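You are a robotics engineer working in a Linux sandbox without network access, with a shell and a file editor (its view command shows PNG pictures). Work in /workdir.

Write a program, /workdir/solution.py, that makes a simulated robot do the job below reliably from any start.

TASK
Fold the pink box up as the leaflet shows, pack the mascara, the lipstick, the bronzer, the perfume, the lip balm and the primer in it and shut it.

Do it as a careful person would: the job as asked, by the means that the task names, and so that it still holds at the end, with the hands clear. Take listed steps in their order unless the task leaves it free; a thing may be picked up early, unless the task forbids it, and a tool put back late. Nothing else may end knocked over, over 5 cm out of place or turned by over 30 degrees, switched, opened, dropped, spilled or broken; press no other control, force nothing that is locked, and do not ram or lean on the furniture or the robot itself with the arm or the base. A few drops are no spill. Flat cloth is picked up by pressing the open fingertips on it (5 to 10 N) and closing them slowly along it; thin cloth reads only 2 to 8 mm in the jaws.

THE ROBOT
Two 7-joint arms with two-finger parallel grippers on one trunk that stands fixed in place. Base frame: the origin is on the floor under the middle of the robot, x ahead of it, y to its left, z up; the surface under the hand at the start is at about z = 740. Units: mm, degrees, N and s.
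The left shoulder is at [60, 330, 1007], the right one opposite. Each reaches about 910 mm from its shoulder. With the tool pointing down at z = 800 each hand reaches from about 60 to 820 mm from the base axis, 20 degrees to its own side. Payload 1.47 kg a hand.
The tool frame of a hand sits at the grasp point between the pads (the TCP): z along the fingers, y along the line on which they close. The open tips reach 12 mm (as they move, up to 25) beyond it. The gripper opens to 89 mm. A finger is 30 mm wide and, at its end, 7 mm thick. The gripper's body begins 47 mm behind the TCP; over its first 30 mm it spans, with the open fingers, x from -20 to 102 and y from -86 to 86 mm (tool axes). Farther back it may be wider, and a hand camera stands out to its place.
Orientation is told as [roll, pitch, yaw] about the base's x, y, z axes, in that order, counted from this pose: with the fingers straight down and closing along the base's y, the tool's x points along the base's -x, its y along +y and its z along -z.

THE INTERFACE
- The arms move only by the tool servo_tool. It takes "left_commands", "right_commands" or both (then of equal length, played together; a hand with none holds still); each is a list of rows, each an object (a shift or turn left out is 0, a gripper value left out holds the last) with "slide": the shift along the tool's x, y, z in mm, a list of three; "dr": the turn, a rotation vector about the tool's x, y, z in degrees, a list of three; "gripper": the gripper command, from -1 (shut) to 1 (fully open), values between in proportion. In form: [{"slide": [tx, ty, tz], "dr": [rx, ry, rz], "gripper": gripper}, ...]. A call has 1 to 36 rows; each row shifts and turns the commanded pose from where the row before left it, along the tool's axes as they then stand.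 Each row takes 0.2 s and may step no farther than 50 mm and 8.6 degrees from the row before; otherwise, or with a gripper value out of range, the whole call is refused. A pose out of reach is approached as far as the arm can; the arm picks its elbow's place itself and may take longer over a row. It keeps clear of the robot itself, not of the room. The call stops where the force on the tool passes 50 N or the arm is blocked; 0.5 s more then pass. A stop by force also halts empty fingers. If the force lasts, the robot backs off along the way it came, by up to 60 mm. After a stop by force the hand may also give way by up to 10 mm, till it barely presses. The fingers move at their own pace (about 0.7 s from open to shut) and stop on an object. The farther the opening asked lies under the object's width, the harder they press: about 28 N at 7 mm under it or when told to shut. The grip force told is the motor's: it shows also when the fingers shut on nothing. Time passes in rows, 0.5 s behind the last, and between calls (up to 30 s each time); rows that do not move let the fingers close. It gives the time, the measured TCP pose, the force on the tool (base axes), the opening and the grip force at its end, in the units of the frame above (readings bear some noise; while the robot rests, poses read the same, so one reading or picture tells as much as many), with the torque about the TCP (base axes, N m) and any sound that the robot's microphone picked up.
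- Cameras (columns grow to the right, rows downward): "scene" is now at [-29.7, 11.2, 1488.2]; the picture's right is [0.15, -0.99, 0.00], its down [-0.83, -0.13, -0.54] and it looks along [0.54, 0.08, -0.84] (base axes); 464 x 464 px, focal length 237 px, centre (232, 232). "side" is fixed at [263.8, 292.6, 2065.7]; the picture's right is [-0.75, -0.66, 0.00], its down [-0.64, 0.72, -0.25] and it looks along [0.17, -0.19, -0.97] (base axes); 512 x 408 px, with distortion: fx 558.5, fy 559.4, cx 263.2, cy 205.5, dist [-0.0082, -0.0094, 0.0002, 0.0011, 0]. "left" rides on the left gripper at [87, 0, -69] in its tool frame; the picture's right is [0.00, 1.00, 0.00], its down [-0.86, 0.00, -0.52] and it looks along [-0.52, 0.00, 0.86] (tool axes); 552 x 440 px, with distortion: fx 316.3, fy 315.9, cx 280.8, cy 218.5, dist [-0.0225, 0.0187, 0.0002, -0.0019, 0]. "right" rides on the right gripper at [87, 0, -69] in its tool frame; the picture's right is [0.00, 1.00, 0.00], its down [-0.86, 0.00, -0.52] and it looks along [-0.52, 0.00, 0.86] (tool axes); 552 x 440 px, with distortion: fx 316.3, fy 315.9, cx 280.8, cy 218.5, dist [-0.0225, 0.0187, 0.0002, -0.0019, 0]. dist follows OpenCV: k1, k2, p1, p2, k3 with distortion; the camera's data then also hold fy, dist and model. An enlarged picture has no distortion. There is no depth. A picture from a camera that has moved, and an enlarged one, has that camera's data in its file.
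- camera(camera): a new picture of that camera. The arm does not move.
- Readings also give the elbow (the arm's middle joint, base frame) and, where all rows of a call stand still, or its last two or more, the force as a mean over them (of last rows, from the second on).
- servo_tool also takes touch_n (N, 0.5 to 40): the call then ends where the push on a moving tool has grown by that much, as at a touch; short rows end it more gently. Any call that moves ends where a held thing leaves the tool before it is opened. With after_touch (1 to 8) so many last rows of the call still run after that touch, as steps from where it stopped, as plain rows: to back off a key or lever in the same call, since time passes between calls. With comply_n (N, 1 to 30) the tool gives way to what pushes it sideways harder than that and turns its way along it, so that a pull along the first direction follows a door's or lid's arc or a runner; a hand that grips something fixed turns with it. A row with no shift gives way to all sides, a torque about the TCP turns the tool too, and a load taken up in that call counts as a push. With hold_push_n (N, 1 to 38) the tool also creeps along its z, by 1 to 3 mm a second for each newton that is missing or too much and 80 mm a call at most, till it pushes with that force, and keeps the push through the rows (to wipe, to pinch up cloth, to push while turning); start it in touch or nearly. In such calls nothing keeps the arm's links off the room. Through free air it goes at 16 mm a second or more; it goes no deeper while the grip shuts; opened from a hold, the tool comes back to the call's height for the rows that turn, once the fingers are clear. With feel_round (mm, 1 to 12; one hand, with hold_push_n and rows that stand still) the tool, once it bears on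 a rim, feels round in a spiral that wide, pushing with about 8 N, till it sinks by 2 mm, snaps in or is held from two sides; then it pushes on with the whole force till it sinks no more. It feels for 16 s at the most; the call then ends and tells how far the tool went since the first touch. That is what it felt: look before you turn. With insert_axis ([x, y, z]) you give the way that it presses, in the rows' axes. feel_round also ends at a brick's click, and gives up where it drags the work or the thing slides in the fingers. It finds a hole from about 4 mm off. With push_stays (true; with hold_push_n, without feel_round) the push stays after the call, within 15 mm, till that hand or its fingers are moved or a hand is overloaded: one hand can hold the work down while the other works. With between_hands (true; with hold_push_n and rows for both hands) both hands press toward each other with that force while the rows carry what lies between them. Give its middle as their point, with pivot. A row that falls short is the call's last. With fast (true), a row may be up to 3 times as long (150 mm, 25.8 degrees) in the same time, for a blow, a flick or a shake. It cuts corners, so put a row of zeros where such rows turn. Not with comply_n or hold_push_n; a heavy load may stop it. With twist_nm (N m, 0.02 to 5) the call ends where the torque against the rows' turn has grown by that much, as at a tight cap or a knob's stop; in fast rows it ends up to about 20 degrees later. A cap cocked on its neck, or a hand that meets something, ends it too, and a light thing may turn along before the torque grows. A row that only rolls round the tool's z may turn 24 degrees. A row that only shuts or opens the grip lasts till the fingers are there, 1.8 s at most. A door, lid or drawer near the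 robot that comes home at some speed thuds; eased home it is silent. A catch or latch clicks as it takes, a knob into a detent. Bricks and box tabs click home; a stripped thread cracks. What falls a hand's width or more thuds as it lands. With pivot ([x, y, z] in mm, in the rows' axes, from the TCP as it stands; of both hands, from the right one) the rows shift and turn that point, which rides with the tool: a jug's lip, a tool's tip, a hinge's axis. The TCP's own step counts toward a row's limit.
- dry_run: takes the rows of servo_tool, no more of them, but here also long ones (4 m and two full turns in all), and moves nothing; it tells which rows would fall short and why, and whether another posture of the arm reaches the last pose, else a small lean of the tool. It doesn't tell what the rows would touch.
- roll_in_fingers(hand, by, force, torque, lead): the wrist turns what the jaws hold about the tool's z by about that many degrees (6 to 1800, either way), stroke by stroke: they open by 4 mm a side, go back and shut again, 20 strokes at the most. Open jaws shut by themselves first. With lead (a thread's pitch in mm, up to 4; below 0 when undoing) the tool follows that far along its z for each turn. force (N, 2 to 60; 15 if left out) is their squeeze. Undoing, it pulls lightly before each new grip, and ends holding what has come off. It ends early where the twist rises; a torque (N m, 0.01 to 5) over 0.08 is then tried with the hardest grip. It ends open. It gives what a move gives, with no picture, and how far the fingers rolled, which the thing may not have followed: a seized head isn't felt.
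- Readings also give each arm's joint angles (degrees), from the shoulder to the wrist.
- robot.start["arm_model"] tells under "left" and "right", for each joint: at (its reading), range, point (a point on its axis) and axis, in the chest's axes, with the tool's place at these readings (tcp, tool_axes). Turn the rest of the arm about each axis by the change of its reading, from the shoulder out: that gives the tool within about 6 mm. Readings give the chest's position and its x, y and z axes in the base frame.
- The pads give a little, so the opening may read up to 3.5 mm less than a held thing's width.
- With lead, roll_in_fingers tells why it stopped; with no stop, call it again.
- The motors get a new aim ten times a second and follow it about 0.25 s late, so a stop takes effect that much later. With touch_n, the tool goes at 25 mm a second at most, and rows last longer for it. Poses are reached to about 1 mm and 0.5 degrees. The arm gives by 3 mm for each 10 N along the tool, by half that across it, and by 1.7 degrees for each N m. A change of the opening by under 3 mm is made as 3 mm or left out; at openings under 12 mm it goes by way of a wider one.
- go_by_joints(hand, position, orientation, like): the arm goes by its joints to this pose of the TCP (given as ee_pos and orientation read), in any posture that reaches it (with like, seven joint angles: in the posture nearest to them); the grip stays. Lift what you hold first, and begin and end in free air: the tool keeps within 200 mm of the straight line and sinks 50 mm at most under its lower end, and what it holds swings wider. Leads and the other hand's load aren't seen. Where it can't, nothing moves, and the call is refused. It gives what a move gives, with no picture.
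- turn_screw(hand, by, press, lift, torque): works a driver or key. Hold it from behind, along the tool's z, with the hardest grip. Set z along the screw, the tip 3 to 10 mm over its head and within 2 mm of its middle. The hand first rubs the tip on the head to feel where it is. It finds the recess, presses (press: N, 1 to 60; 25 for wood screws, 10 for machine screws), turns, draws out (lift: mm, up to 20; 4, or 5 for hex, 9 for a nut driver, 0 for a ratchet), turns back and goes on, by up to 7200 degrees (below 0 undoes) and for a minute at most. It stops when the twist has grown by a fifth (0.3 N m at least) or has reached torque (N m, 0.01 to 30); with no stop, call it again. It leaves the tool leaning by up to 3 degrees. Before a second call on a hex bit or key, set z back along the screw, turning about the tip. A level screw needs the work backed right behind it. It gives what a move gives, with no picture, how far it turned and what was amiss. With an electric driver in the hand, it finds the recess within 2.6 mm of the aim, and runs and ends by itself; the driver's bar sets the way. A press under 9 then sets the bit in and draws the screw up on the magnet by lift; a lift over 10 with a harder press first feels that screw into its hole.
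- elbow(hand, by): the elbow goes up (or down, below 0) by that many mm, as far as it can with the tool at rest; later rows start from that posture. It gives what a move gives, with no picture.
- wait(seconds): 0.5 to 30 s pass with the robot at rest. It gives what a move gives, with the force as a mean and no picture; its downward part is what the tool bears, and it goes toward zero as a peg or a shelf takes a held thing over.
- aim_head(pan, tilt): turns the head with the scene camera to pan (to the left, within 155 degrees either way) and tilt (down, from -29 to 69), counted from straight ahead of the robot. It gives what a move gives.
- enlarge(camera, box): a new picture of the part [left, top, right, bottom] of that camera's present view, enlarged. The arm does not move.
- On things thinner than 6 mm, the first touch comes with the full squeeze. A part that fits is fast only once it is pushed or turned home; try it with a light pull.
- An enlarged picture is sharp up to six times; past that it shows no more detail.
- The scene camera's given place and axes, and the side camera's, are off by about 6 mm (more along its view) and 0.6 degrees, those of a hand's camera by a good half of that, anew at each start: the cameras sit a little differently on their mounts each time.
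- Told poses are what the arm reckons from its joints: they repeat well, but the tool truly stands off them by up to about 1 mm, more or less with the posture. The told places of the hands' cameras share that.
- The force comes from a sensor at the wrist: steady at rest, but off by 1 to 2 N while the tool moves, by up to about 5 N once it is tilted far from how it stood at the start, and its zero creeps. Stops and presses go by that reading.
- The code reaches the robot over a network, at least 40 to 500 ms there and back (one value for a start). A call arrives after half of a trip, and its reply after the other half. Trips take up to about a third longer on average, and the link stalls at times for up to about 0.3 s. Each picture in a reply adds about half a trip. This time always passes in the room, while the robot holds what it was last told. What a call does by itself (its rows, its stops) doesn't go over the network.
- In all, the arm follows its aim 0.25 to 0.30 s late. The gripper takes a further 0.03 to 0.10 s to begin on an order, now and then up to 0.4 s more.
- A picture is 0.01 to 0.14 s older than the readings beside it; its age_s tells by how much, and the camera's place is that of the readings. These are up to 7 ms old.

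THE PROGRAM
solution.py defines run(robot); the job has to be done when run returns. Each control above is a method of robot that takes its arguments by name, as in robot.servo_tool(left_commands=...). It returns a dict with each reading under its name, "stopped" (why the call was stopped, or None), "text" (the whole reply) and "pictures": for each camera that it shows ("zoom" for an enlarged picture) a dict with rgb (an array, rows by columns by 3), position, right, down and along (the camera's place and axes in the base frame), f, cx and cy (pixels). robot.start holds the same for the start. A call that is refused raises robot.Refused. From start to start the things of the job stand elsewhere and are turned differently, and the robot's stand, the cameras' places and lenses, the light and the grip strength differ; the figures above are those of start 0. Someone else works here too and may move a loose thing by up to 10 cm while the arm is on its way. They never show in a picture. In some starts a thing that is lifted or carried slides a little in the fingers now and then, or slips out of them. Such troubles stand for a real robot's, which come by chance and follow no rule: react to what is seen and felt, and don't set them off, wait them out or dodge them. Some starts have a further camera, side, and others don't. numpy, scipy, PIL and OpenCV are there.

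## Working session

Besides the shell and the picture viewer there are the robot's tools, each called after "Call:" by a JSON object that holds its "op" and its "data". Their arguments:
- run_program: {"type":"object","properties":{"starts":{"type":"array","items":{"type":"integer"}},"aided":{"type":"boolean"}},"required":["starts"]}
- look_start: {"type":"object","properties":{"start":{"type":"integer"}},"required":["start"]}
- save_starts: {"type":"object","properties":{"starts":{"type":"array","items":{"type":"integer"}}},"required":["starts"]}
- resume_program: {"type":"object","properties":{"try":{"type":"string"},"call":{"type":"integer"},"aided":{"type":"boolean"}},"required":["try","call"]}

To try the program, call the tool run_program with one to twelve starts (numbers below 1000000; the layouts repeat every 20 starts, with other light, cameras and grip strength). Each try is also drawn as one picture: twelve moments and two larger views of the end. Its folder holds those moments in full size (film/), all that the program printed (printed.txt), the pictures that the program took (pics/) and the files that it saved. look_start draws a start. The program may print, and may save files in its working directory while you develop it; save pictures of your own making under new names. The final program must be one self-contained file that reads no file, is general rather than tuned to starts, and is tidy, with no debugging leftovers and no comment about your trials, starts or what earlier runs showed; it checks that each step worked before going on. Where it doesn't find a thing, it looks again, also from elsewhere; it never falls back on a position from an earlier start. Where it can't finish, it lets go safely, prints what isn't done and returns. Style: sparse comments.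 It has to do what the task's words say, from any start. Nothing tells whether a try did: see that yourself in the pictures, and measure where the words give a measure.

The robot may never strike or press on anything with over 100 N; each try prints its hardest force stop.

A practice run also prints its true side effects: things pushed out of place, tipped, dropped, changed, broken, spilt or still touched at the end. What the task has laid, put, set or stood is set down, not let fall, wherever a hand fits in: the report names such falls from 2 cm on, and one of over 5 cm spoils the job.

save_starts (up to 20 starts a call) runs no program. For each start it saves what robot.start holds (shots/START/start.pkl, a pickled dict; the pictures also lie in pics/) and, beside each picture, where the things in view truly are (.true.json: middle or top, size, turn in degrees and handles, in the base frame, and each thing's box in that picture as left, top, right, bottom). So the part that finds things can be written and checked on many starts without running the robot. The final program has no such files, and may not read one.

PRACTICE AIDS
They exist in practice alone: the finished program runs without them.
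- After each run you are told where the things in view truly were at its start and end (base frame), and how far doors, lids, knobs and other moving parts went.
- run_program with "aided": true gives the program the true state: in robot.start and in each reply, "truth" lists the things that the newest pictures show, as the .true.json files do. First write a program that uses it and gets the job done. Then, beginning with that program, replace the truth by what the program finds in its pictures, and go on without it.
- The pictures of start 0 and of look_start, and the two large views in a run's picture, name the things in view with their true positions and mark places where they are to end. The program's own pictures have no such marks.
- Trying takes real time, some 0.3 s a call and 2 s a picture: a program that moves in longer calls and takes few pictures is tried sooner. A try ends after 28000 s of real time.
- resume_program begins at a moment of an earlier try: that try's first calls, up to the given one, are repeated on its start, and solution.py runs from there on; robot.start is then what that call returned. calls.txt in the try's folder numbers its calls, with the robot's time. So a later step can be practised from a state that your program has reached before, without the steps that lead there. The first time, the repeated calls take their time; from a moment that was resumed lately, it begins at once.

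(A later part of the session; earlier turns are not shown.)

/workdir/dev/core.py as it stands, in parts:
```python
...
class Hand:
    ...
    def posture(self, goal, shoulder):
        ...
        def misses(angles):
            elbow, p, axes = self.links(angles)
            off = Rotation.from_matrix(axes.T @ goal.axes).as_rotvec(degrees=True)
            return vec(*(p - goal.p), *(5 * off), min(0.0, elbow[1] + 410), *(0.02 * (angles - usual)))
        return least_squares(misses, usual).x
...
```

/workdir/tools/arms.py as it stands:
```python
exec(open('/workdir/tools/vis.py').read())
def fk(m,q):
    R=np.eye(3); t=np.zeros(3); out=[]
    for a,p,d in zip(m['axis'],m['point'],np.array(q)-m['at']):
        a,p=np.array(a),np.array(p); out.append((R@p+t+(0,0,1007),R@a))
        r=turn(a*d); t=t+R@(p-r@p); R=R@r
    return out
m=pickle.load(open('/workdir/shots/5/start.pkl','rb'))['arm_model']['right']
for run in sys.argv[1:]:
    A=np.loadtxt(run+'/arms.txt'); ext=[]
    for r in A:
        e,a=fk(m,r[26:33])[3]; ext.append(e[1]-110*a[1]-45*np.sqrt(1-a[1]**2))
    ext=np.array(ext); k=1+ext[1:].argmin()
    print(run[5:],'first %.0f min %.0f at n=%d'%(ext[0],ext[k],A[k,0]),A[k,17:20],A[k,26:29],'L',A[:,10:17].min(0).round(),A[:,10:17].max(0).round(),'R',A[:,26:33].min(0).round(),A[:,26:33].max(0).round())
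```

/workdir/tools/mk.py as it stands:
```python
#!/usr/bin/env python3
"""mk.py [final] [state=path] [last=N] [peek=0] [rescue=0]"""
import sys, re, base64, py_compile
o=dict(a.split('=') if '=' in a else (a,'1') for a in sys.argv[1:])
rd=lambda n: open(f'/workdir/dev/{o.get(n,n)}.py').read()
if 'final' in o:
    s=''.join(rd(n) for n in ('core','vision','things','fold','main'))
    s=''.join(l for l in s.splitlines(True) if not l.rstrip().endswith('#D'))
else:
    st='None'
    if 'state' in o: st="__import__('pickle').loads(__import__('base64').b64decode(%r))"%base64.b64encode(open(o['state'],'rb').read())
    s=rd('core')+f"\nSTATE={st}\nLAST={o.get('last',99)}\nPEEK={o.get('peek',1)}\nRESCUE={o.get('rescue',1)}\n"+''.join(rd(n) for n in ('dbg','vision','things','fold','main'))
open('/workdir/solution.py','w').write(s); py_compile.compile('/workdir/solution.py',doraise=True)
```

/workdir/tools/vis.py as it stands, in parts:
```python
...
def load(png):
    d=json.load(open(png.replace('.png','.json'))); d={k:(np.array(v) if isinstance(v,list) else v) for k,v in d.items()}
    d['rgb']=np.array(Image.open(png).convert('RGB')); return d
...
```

```bash
cd /workdir && cat dev/vision.py dev/things.py
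```

```text
def both_sides(half):
    return half + [(u, -v) for u, v in reversed(half)]


def blank():
    """The panels of the flat blank: parent, a point of the crease, the way out from it, the outline."""
    panels = {
        "bottom": (None, None, None, both_sides([(-71.6, 101.5), (71.6, 101.5)])),
        "front": ("bottom", (-71.6, 0), (-1, 0), both_sides([(-114.7, 102), (-71.6, 102)])),
        "top": ("front", (-114.7, 0), (-1, 0), both_sides([(-121.5, 98.5), (-114.7, 98.5)])),
        "inner": ("top", (-121.5, 0), (-1, 0),
                  both_sides([(-160.7, 38), (-163.7, 41), (-163.7, 69), (-160.7, 72), (-160.7, 95), (-121.5, 97.5)])),
        "back": ("bottom", (71.6, 0), (1, 0), both_sides([(71.6, 100.5), (114.6, 100.5)])),
        "lid": ("back", (114.6, 0), (1, 0), both_sides([(114.6, 97.5), (248, 97.5)])),
        "flap": ("lid", (248, 0), (1, 0), both_sides([(248, 92), (281.5, 79.5)]))}
    for s, name in ((1, "left"), (-1, "right")):
        def mirrored(*points):
            return [(u, s * v) for u, v in points]
        side = f"{name} side"
        panels[side] = "bottom", (0, s * 101.5), (0, s), mirrored((-68.4, 101.5), (-68.4, 144.6), (68.4, 144.6), (68.4, 101.5))
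        panels[f"{name} front ear"] = side, (-68.4, 0), (-1, 0), mirrored(
            (-68.4, 103.5), (-122.4, 103.5), (-122.4, 132), (-105, 142.3), (-68.4, 142.3))
        panels[f"{name} back ear"] = side, (68.4, 0), (1, 0), mirrored(
            (68.4, 103.5), (68.4, 142.3), (99, 142.3), (117, 132), (117, 103.5))
        panels[f"{name} wing"] = "lid", (0, s * 97.5), (0, s), mirrored(
            (122, 97.5), (128, 110), (141, 122), (163, 131), (227, 131), (240, 97.5))
    return panels


PANELS = blank()
CREASES = list(PANELS)[1:]
CAMERAS = ("scene", "left", "right")
MOUNT, MOUNT_AXES = vec(87, 0, -69), np.column_stack([(0, 1, 0), (-0.857, 0, -0.515), (-0.515, 0, 0.857)])
PINK = 0.11
HUES = {"purple": (-104, 0.10), "red": (-6, 0.27), "gold": (43, 0.13), "yellow": (50, 0.24), "teal": (180, 0.135),
        "slate": (-143, 0.036)}


def unfold(shape):
    """Each panel's turn and shift into the base frame. A shape is x, y, yaw and the creases' angles."""
    placed = {"bottom": (spin(shape[2]), vec(shape[0], shape[1], TABLE + CARD / 2))}
    for name, angle in zip(CREASES, shape[3:]):
        parent, point, out, _ = PANELS[name]
        (R, t), fold, point = placed[parent], turn(angle * vec(out[1], -out[0], 0)), vec(*point, 0)
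        placed[name] = R @ fold, t + R @ (point - fold @ point)
    return placed


def faces(shape, eye):
    """The outline of each panel's face toward the eye."""
    for name, (R, t) in unfold(shape).items():
        lift = CARD / 2 * np.sign((eye - t) @ R[:, 2])
        yield name, np.array([(*p, lift) for p in PANELS[name][3]]), R, t


def ramp(x, none, full):
    return np.clip((x - none) / (full - none), 0, 1)


def paint(size, outlines):
    mask = np.zeros(size, np.uint8)
    for outline in outlines:
        cv2.fillPoly(mask, [np.round(np.clip(outline, -4000, 4000) * 16).astype(np.int32)], 1, shift=4)
    return mask


def sample(image, q):
    q = np.asarray(q, np.float32)
    flat = q.reshape(-1, q.shape[-2], 2)
    out = cv2.remap(image, flat[..., 0], flat[..., 1], cv2.INTER_LINEAR)
    return out.reshape(q.shape[:-1] + image.shape[2:])


def grid(low, high, pitch, z):
    x, y = np.meshgrid(np.arange(low[0], high[0], pitch), np.arange(low[1], high[1], pitch))
    return np.dstack([x, y, np.full(x.shape, z)])


class View:
    """A picture, with colours told as shares of the table's. The error is the mount's shift and turn."""

    def __init__(self, name, data, white=None, error=np.zeros(6)):
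        self.name, self.data, self.error = name, data, error
        self.axes = np.column_stack([data["right"], data["down"], data["along"]])
        rgb = cv2.GaussianBlur(np.asarray(data["rgb"], np.float32), (0, 0), 0.7)
        self.size = rgb.shape[:2]
        self.white = self.table_colour(rgb) if white is None else white
        self.rgb = rgb / self.white.astype(np.float32)
        self.light = self.rgb.mean(2)
        self.shares = (self.rgb + 0.01) / (3 * self.light[..., None] + 0.03)
        self.pink = np.clip((1 - 3 * self.shares[..., 1]) / PINK, -0.3, 1.2) * np.clip(self.light / 0.12 - 1, 0, 1)
        self.pink[(self.shares[..., 0] < self.shares[..., 2] - 0.02)] = 0

    @property
    def eye(self):
        return self.data["position"] + self.axes @ self.error[:3]

    def table_colour(self, rgb):
        q = self.project(grid((380, -350), (720, 480), 6, TABLE)).reshape(-1, 2)
        q = q[self.shows(q)]
        colours = sample(rgb, q) if len(q) > 50 else rgb.reshape(-1, 3) + 1
        colours = colours[colours[:, 1] > 0.6 * np.percentile(colours[:, 1], 90)]
        green = colours[:, 1] / colours.sum(1)
        return np.median(colours[green >= np.median(green)], 0)

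    def likeness(self, colour, pixels):
        """How well each pixel fits the colour. White is what is brighter than all around it, within so many pixels."""
        r, g, b = np.moveaxis(self.shares, 2, 0)
        strength, shade = np.linalg.norm(self.shares - 1 / 3, axis=2), self.light / np.percentile(self.light, 75)
        if colour == "white":
            around = cv2.morphologyEx(cv2.medianBlur(self.light, 5), cv2.MORPH_OPEN, np.ones((pixels, pixels), np.uint8))
            return ramp(self.light / (around + 0.01), 1.04, 1.16) * ramp(shade, 0.55, 0.8) * ramp(strength, 0.045, 0.028)
        if colour == "black":
            return ramp(shade, 0.56, 0.4) * ramp(strength, 0.07, 0.045)
        hue, usual = HUES[colour]
        off = wrap(np.degrees(np.arctan2(np.sqrt(3) * (g - b), 2 * r - g - b)) - hue)
        return ramp(abs(off), 18 + 1 / usual, 8 + 0.6 / usual) * ramp(strength / usual, 0.4, 0.7)

    def fingers(self):
        """Where a hand's camera sees its own fingers."""
        if "opening" not in self.data:
            return np.zeros(self.size, bool)
        half, end, hulls = self.data["opening"] / 2, reach(self.data["opening"]), []
        for part in (((half, 0), (half + 7, 0), (half, 38), (half + 12, 36)), ((half + 2, 32), (half + 14, 32), (4, 72), (half + 26, 58))):
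            for s in (1, -1):
                points = np.array([(x, s * y, end - back) for x in (-15.5, 15.5) for y, back in part])
                q = self.project(self.data["position"] + (points - MOUNT) @ MOUNT_AXES @ self.axes.T)
                hulls.append(cv2.convexHull(np.float32(q))[:, 0])
        return cv2.dilate(paint(self.size, hulls), np.ones((3, 3), np.uint8)) > 0

    def depth(self, points):
        return (points - self.eye) @ self.axes[:, 2]

    def project(self, points, error=None):
        error, data = self.error if error is None else error, self.data
        d = ((points - data["position"]) @ self.axes - error[:3]) @ turn(error[3:])
        z = np.maximum(d[..., 2], 5.0)
        x, y = d[..., 0] / z, d[..., 1] / z
        if "dist" in data:
            k1, k2, p1, p2, k3 = data["dist"]
            r2 = np.minimum(x * x + y * y, 1.5)
            swell = 1 + r2 * (k1 + r2 * (k2 + r2 * k3))
            a, b = np.clip(x, -1.2, 1.2), np.clip(y, -1.2, 1.2)
            x, y = x * swell + 2 * p1 * a * b + p2 * (r2 + 2 * a * a), y * swell + p1 * (r2 + 2 * b * b) + 2 * p2 * a * b
        return np.stack([data["cx"] + data["f"] * x, data["cy"] + data.get("fy", data["f"]) * y], -1) - 0.5 * ("dist" not in data)

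    def shows(self, q, margin=2):
        return (q > margin).all(-1) & (q[..., 0] < self.size[1] - 1 - margin) & (q[..., 1] < self.size[0] - 1 - margin)

    def silhouette(self, shape):
        outlines = []
        for _, outline, R, t in faces(shape, self.eye):
            ring = outline @ R.T + t
            ring = (ring[:, None] + np.linspace(0, 1, 6, endpoint=False)[:, None] * (np.roll(ring, -1, 0) - ring)[:, None])
            outlines.append(self.project(ring.reshape(-1, 3)))
        return paint(self.size, outlines)

    def stray(self, shape):
        """The area of pink, in square mm, that shows where the flat blank would lie but the shape does not."""
        scale = self.depth(vec(*shape[:2], TABLE)) / self.data["f"]
        if scale < 0.1:
            return 0.0
        rim = cv2.distanceTransform(1 - self.silhouette(shape), cv2.DIST_L2, 3) * scale
        beside = (rim > 7) & (self.silhouette(np.pad(shape[:3], (0, len(CREASES)))) > 0)
        return float((beside & (self.pink > 0.7)).sum() * scale ** 2)

    def edges(self, shape, within):
        """Points on the box's silhouette, and the pink edges found across it within so many mm."""
        mask, names, local, world, along = self.silhouette(shape).astype(np.float32), [], [], [], []
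        for name, outline, R, t in faces(shape, self.eye):
            for a, b in zip(outline, np.roll(outline, -1, 0)):
                n = int(norm(b - a) // 6)
                for point in a + (np.arange(n)[:, None] + 0.5) / max(n, 1) * (b - a):
                    names.append(name), local.append(point), world.append(R @ point + t), along.append(R @ (b - a) / norm(b - a))
        names, local, world = np.array(names), np.array(local), np.array(world)
        q, depth = self.project(world), self.depth(world)
        tangent = self.project(world + along) - q
        tangent /= np.linalg.norm(tangent, axis=1, keepdims=True) + 1e-9
        normal, scale = tangent[:, ::-1] * (1, -1), np.maximum(depth, 1) / self.data["f"]
        width = np.clip(2.5 / scale, 2.5, 8)[:, None]
        filled = sample(mask, q + width * normal) - sample(mask, q - width * normal)
        normal *= -np.sign(filled)[:, None]
        keep = (abs(filled) > 0.9) & self.shows(q, 6) & (depth > 40)
        if not keep.any():
            return None
        names, local, q, tangent, normal, scale, width = (x[keep] for x in (names, local, q, tangent, normal, scale, width))
        stride = width / 4
        n = int(min(80, np.ceil((within / scale[:, None] / stride).max()))) + 5
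        offset = np.arange(-n, n + 1) * stride
        line = q[:, None] + offset[..., None] * normal[:, None]
        pink = np.mean([sample(self.pink, line + k * (0.7 * width * tangent)[:, None]) for k in (-1, 0, 1)], 0)
        total = np.cumsum(np.minimum(pink, 1), 1)
        at = np.arange(5, 2 * n - 4)
        inside, outside = (total[:, at - 1] - total[:, at - 5]) / 4, (total[:, at + 4] - total[:, at]) / 4
        way = offset[:, at] * scale[:, None]
        score = (inside - outside) * (1 - 0.3 * abs(way) / within) * (abs(way) <= within) * self.shows(line[:, at], 4)
        rows, best = np.arange(len(q)), score.argmax(1)
        span = at[best][:, None] + np.arange(-4, 5)
        around = pink[rows[:, None], span]
        high, low = around[:, :2].mean(1), around[:, -2:].mean(1)
        around = around * sample(self.light, line[rows[:, None], span])
        around -= around[:, -2:].mean(1, keepdims=True)
        part = np.clip(around / np.maximum(around[:, :2].mean(1, keepdims=True), 0.02), 0, 1).sum(1) - 4.5
        found = q + (offset[rows, at[best]] + part * stride[:, 0])[:, None] * normal
        lit = sample(self.light, found + 1.3 * width * normal) > 0.5 * sample(self.light, found - 1.3 * width * normal)
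        good = (score[rows, best] > 0.35) & (high - low > 0.55) & (low < 0.4) & lit
        return [x[good] for x in (names, local, found, normal, scale)] if good.any() else None

    def misses(self, edges, placed, error):
        names, local, found, normal, scale = edges
        world = np.empty_like(local)
        for name in set(names):
            R, t = placed[name]
            world[names == name] = local[names == name] @ R.T + t
        return ((self.project(world, error) - found) * normal).sum(1) * scale


class Eyes:
    """Fits the box to the pictures, and learns on the way how the cameras sit on their mounts."""

    def __init__(self, cell):
        self.cell, self.robot, self.white = cell, cell.robot, {}
        self.errors = np.zeros(18)
        self.certainty = np.diag(1 / vec(5, 5, 8, *[0.5] * 3, *[2.5, 2.5, 4.5, 0.3, 0.3, 0.3] * 2) ** 2)
        self.first = [self.view(name, self.robot.start["pictures"].get(name)) for name in CAMERAS]

    def view(self, name, data=None):
        data = dict(data or self.robot.camera(camera=name)["pictures"][name])
        if name != "scene":
            data["opening"] = self.cell.state[f"{name}_grip_width"]
        view = View(name, data, self.white.get(name), self.errors.reshape(3, 6)[CAMERAS.index(name)])
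        self.white[name] = view.white
        return view

    def zoom(self, points):
        q = self.first[0].project(np.array(points))
        middle, half = (q.min(0) + q.max(0)) / 2, np.clip(np.ptp(q, axis=0).max() / 2, 39, 200)
        middle = np.clip(middle, half, np.array(self.first[0].size[::-1]) - half)
        box = [int(x) for x in (*(middle - half), *(middle + half))]
        return self.view("scene", self.robot.enlarge(camera="scene", box=box)["pictures"]["zoom"])

    def search(self, views, shape, far, yaws):
        """The place within so many mm at which the box covers the most pink."""
        pitch, size = 4.0, 330.0
        plane = grid(shape[:2] - size - far, shape[:2] + size + far, pitch, TABLE + CARD)
        maps = []
        for view in views:
            q = view.project(plane)
            maps.append((np.minimum(sample(view.pink, q), 1) - 0.3) * view.shows(q) * (view.depth(plane) > 40))
        best, n = (-np.inf, shape), int(2 * size / pitch)
        for yaw in yaws:
            turned, score = vec(*shape[:2], yaw, *shape[3:]), 0
            for view, seen in zip(views, maps):
                rings = [outline @ R.T + t - view.eye for _, outline, R, t in faces(turned, view.eye)]
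                rings = [view.eye + ring * (TABLE + CARD - view.eye[2]) / np.minimum(ring[:, 2:], -20) for ring in rings]
                mask = paint((n, n), [(ring[:, :2] - shape[:2] + size) / pitch for ring in rings])
                score = score + cv2.matchTemplate(seen.astype(np.float32), mask.astype(np.float32), cv2.TM_CCORR)
            _, top, _, place = cv2.minMaxLoc(score)
            if top > best[0]:
                best = top, vec(*(shape[:2] - far + pitch * np.array(place)), *turned[2:])
        return best[1]

    def fit(self, views, shape, play, learn=False):
        """Gives the merit of the fit, mainly the length of edge that agrees, and the shape that fits the pink edges."""
        k = len(shape)
        prior = np.zeros((k + 18, k + 18))
        prior[:k, :k], prior[k:, k:] = np.diag(1 / vec(30, 30, 10, *play) ** 2), self.certainty
        start = np.concatenate([shape, self.errors])
        x = start.copy()
        for limit in (16, 10, 6, 4, 3):
            seen = []
            for view in views:
                first = k + 6 * CAMERAS.index(view.name)
                view.error = x[first:first + 6].copy()
                edges = view.edges(x[:k], limit)
                if edges:
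                    seen.append((view, edges, first))
            if not seen:
                return -np.inf, shape

            def misses(x):
                placed = unfold(x[:k])
                return np.concatenate([view.misses(edges, placed, x[first:first + 6]) for view, edges, first in seen])
            miss = misses(x)
            slope = np.column_stack([(misses(x + 0.05 * e) - miss) / 0.05 for e in np.eye(len(x))])
            noise = np.concatenate([np.hypot(1.5, edges[4]) for _, edges, _ in seen])
            step = np.zeros(len(x))
            for tight in (0.5, 0.35, 0.25, 0.25):
                weight = 1 / noise ** 2 / (1 + ((miss + slope @ step) / (tight * limit + 0.4)) ** 2) ** 2
                curve = prior + slope.T @ (weight[:, None] * slope)
                step = np.linalg.solve(curve, prior @ (start - x) - slope.T @ (weight * miss))
            x += step
        if learn:
            spread = np.linalg.inv(curve)[k:, k:] + np.diag(vec(*[0.3, 0.3, 0.3, 0.02, 0.02, 0.02] * 3) ** 2)
            self.errors, self.certainty = x[k:], np.linalg.inv(spread)
        merit, placed = -sum(view.stray(x[:k]) for view in views) / 4, unfold(x[:k])
        for view, edges, first in seen:
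            agree = abs(view.misses(edges, placed, x[first:first + 6])) < 1.5
            found, scale = edges[2][agree], edges[4][agree]
            crowd = ramp(np.linalg.norm(found[:, None] - found, axis=2) * scale[:, None], 6, 0).sum(1)
            merit += (6 / crowd).sum()
        return merit, x[:k]


UNSEEN, LIKE = 0.3, 0.42


class Thing:
    """A block or a disc, told by colours that reach so far down from its top."""

    def __init__(self, name, size, colours, down=None, slot=None, disc=False, sure=LIKE):
        self.name, self.colours, self.slot, self.disc, self.sure = name, colours, slot, disc, sure
        self.length, self.width, self.height = size
        self.down, self.at = down or self.height, None
        self.along, self.across = (self.length, self.width) if self.length > 50 else (self.width, self.length)

    def outline(self, yaw):
        if self.disc:
            return self.length / 2 * np.array([(cos(a), sin(a)) for a in range(0, 360, 12)])
        return np.array(both_sides([(-self.length, self.width), (self.length, self.width)])) / 2 @ spin(yaw)[:2, :2].T

    def stencil(self, yaw, eye, pitch):
        """What counts for and against the thing on the plane of its top, as seen from the eye."""
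        n = int((np.hypot(self.length, self.width) / 2 + self.down * norm(eye[:2]) / eye[2] + 10) / pitch)
        top = self.outline(yaw)
        foot = top + (eye[:2] - top) * self.down / (eye[2] + self.down)
        mask = paint((2 * n + 1,) * 2, [cv2.convexHull(np.float32(np.vstack([top, foot]) / pitch + n))[:, 0]])
        ring = (cv2.distanceTransform(1 - mask, cv2.DIST_L2, 3) <= 6 / pitch) & (mask == 0)
        return cv2.GaussianBlur(np.float32(mask / mask.sum() - ring / ring.sum()), (0, 0), 1 / pitch)

    def match(self, view, likeness, near, level, far, yaws, pitch):
        z, steps, yaws = TABLE + level + self.height, int(far / pitch), [0] if self.disc else yaws
        stencils = [self.stencil(yaw, view.eye - (*near[:2], z), pitch) for yaw in yaws]
        half = (steps + len(stencils[0]) // 2) * pitch
        plane = grid(near[:2] - half, near[:2] + half + pitch / 2, pitch, z)
        q = view.project(plane)
        seen = np.float32(np.where(view.shows(q) & (view.depth(plane) > 40), sample(likeness, q), UNSEEN))
        scores = np.array([cv2.matchTemplate(seen, stencil, cv2.TM_CCORR) for stencil in stencils])
        k, row, column = np.unravel_index(scores.argmax(), scores.shape)
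        return scores.max(), vec(*(near[:2] + pitch * (vec(column, row) - steps)), yaws[k])

    def find(self, view, near, level, far):
        """How well the best place within so many mm looks like the thing, and its x, y and yaw."""
        pixels = int(0.7 * self.length * view.data["f"] / max(60.0, view.depth(vec(*near[:2], TABLE + level + self.height)))) * 2 + 1
        likeness = np.float32(np.where(view.fingers(), UNSEEN, np.max([view.likeness(colour, pixels) for colour in self.colours], 0)))
        rough, yaws = max(2.0, self.width / 40), range(0, 180, 10 if self.length < 150 else 4)
        _, at = self.match(view, likeness, near, level, far, yaws, rough)
        _, at = self.match(view, likeness, at, level, 8 * rough, yaws, rough / 2)
        return self.match(view, likeness, at, level, 2 * rough, at[2] + np.arange(-8, 9, 2), rough / 4)


def things():
    board = Thing("board", (250, 200, 8), ["slate"])
    return board, [
        Thing("mascara", (96, 19, 19), ["purple"], slot=(36, 40)),
        Thing("lipstick", (72, 20, 20), ["red", "gold"], slot=(36, -50)),
        Thing("bronzer", (48, 48, 18), ["black", "gold"], slot=(-18, 63), disc=True),
        Thing("perfume", (42, 34, 26), ["teal"], slot=(-18, 16)),
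        Thing("lip balm", (36, 36, 20), ["yellow"], down=7, slot=(-18, -25), disc=True),
        Thing("primer", (34, 34, 24), ["white"], down=8, slot=(-18, -65), disc=True, sure=0.6)]
```

```bash
cd /workdir && python3 - <<'E'
import pickle
s=pickle.load(open('shots/0/start.pkl','rb'))
m=s['arm_model']
for h in ('left','right'):
    print(h, m[h]['range'], m[h]['at'])
E
python3 tools/mk.py peek=0 rescue=0 && wc solution.py
```

```text
left [[-175.0, 175.0], [-116.0, 118.0], [-175.0, 175.0], [-3.0, 181.0], [-175.0, 175.0], [-95.0, 178.0], [-175.0, 175.0]] [48.99, -9.2, -20.03, 116.76, -3.34, 71.98, -149.7]
right [[-175.0, 175.0], [-116.0, 118.0], [-175.0, 175.0], [-3.0, 181.0], [-175.0, 175.0], [-95.0, 178.0], [-175.0, 175.0]] [20.2, -22.42, -2.21, 127.35, -0.86, 75.08, -161.69]
 1384  8619 71156 solution.py
```

```bash
cd /workdir && sed -i 's|min(0.0, elbow\[1\] + 410), \*(0.02|min(0.0, elbow[1] + 410), 5 * min(0.0, angles[0] + 30), *(0.02|' dev/core.py && grep -n "elbow\[1\]" dev/core.py && python3 tools/mk.py peek=0 rescue=0 && cat tools/t15.py && python3 tools/t15.py
```

```text
169:            return vec(*(p - goal.p), *(5 * off), min(0.0, elbow[1] + 410), 5 * min(0.0, angles[0] + 30), *(0.02 * (angles - usual)))
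exec(open('/workdir/tools/arms.py').read().split("for run in")[0])
def ext(q): e,a=fk(m,q)[3]; return e[1]-110*a[1]-45*np.sqrt(max(0,1-a[1]**2))
def path(H,q0,q1):
    Q=[q0+t*(q1-q0) for t in np.linspace(0,1,21)]; P=np.array([H.links(q)[1] for q in Q])
    line=np.linspace(P[0],P[-1],200); dev=np.linalg.norm(P[:,None]-line,axis=2).min(1).max()
    return 'ext %.0f>%.0f>%.0f dev %.0f sink %.0f'%(ext(q0),min(map(ext,Q)),ext(q1),dev,min(P[0,2],P[-1,2])-P[:,2].min())
def lookout(at):
    out=at[:2]+(110,0)-vec(60,-330); return Pose((*(vec(60,-330)+out*np.clip(norm(out),540,620)/norm(out)),1020),-180,width=89)
for i in range(20):
    s=pickle.load(open(f'/workdir/shots/{i}/start.pkl','rb')); C=Cell(Fake(s)); T=truth(i)
    b=np.mean([T[n]['centre'] for n in ('mascara','lipstick','bronzer','perfume','lip balm','primer') if n in T],0)
    q=C.right.posture(lookout(b),65); ql=C.left.posture(Pose((min(T['pink box']['centre'][0]+110,640),T['pink box']['centre'][1]+20,1020),180),45)
    if i in (0,2,3,4,12,13,15,18): print(i,q.round(),path(C.right,np.array(s['right_joint angles']),q),'L',ql.round(),path(C.left,np.array(s['left_joint angles']),ql)[-18:])
H=C.right; A=np.loadtxt('/workdir/runs/074_start10/arms.txt')
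qb=H.posture(Pose((392,50,900),-90,(0,-14)),25)
print('box',qb.round())
for x,y in ((320,-235),(400,-280),(350,-20),(640,-200),(480,-200),(500,-60),(540,-330),(330,-320),(300,-100)):
  for yaw in (-240,-130):
    q=H.posture(Pose((x,y,900),yaw,14*vec(cos(yaw),sin(yaw))),0); print(x,y,yaw,q.round(),path(H,qb,q))

import re,glob
for run in glob.glob('/workdir/runs/074_start*')[:4]:
    A=np.loadtxt(run+'/arms.txt'); n=int(re.search(r'STEP 15.*n=(\d+)',open(run+'/log.txt').read()).group(1)); r=A[A[:,0]==n+1][0]
    q=H.posture(lookout(vec(450,-150)),0); print(r[17:23],r[26:33],q.round(),path(H,r[26:33],q), path(H,q,H.posture(Pose((320,-235,900),-130),0)))
0 [ 47.  24. -32.  81.  13.  79.  15.] ext -472>-472>-352 dev 16 sink 0 L [ 36.   4. -22. 104.   2.  72.  14.] >-423 dev 4 sink 0
2 [ 35.  33. -29.  66.  15.  84.   8.] ext -528>-528>-356 dev 59 sink 0 L [ 35.  20. -17.  84.   6.  77.  18.] -379 dev 42 sink 0
3 [ 51.  21. -33.  84.  12.  78.  18.] ext -304>-437>-352 dev 114 sink 0 L [ 31.  15. -20.  90.   5.  76.  11.] >-398 dev 7 sink 0
4 [ 46.  19. -36.  88.  11.  77.   9.] ext -527>-527>-371 dev 15 sink 0 L [ 31.  29. -14.  70.   7.  82.  17.] -365 dev 16 sink 0
12 [ 37.  33. -29.  66.  15.  84.  11.] ext -469>-469>-350 dev 25 sink 0 L [ 25.  24. -18.  77.   7.  80.   7.] -392 dev 15 sink 0
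13 [ 50.  15. -37.  93.   9.  75.  12.] ext -329>-443>-380 dev 56 sink 0 L [ 38.  10. -19.  96.   3.  74.  19.] >-400 dev 5 sink 0
15 [ 49.  21. -33.  84.  12.  78.  15.] ext -182>-445>-356 dev 171 sink 0 L [ 32.  14. -20.  91.   5.  75.  11.] -399 dev 23 sink 0
18 [ 36.  33. -29.  66.  15.  84.  10.] ext -295>-445>-351 dev 145 sink 0 L [ 26.  25. -17.  76.   7.  80.   9.] -387 dev 14 sink 0
box [ 33.   5.  13. 126.  13.  40. -54.]
320 -235 -240 [  3. -40.  27. 161.   4.  54.  83.] ext -387>-444>-432 dev 20 sink 0
320 -235 -130 [ -2. -48.  19. 168.  30.  51. -56.] ext -387>-451>-423 dev 35 sink 0
400 -280 -240 [ -6. -24.  21. 152.  -7.  46.  79.] ext -387>-435>-422 dev 29 sink 0
400 -280 -130 [-11. -27.  15. 156.  25.  43. -64.] ext -387>-439>-415 dev 36 sink 0
350 -20 -240 [ 12.   0.  41. 128. -15.  58. 122.] ext -387>-391>-390 dev 13 sink 4
350 -20 -130 [ 11. -14.  36. 146.  17.  33. -16.] ext -387>-415>-414 dev 12 sink 0
640 -200 -240 [  3.  26.  17.  96. -25.  59.  91.] ext -387>-425>-425 dev 29 sink 2
640 -200 -130 [ 11.  20.  -1. 105.  13.  44. -49.] ext -387>-418>-418 dev 31 sink 0
480 -200 -240 [ -6.  -2.  29. 132. -17.  50.  94.] ext -387>-427>-427 dev 14 sink 3
480 -200 -130 [-17.  -9.  32. 140.  21.  37. -51.] ext -387>-427>-422 dev 21 sink 0
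500 -60 -240 [ 12.  16.  27. 111. -24.  60. 112.] ext -387>-395>-395 dev 7 sink 7
500 -60 -130 [  0.   6.  30. 127.   3.  35. -22.] ext -387>-421>-421 dev 5 sink 1
540 -330 -240 [ 64.   6. -61. 128. -11.  44.  72.] ext -387>-415>-415 dev 42 sink 12
540 -330 -130 [-30.  -3.  27. 133.  18.  40. -66.] ext -387>-438>-438 dev 44 sink 0
330 -320 -240 [ -4. -43.  16. 166.  -2.  51.  70.] ext -387>-449>-421 dev 40 sink 0
330 -320 -130 [ -9. -45.   3. 168.  18.  51. -67.] ext -387>-453>-415 dev 59 sink 0
300 -100 -240 [ 10. -23.  40. 147.   2.  56. 106.] ext -387>-420>-416 dev 21 sink 0
300 -100 -130 [ 11. -38.  34. 161.  34.  42. -32.] ext -387>-443>-441 dev 31 sink 0
[378.6 185.2 902.2  20.5 -14.5  -2.9] [ 19.3  21.3  40.8 115.7 -34.3  26.2 -96.6] [ 2. 13. 21. 93. -5. 75. 23.] ext -345>-427>-427 dev 56 sink 0 ext -427>-430>-426 dev 30 sink 0
[373.2 184.6 901.9  20.6 -14.5  -3.2] [ 27.5  18.6  32.3 117.  -28.   24.3 -99.8] [ 2. 13. 21. 93. -5. 75. 23.] ext -338>-427>-427 dev 54 sink 0 ext -427>-430>-426 dev 30 sink 0
[434.5 176.3 901.6  20.5 -14.6  -0.3] [  13.7   26.8   42.4  110.1  -33.6   27.6 -106.3] [ 2. 13. 21. 93. -5. 75. 23.] ext -356>-427>-427 dev 52 sink 0 ext -427>-430>-426 dev 30 sink 0
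[375.7 186.3 901.9  20.4 -14.4  -2.6] [  28.1   18.9   31.6  116.4  -26.9   24.5 -101.5] [ 2. 13. 21. 93. -5. 75. 23.] ext -337>-427>-427 dev 53 sink 0 ext -427>-430>-426 dev 30 sink 0
```

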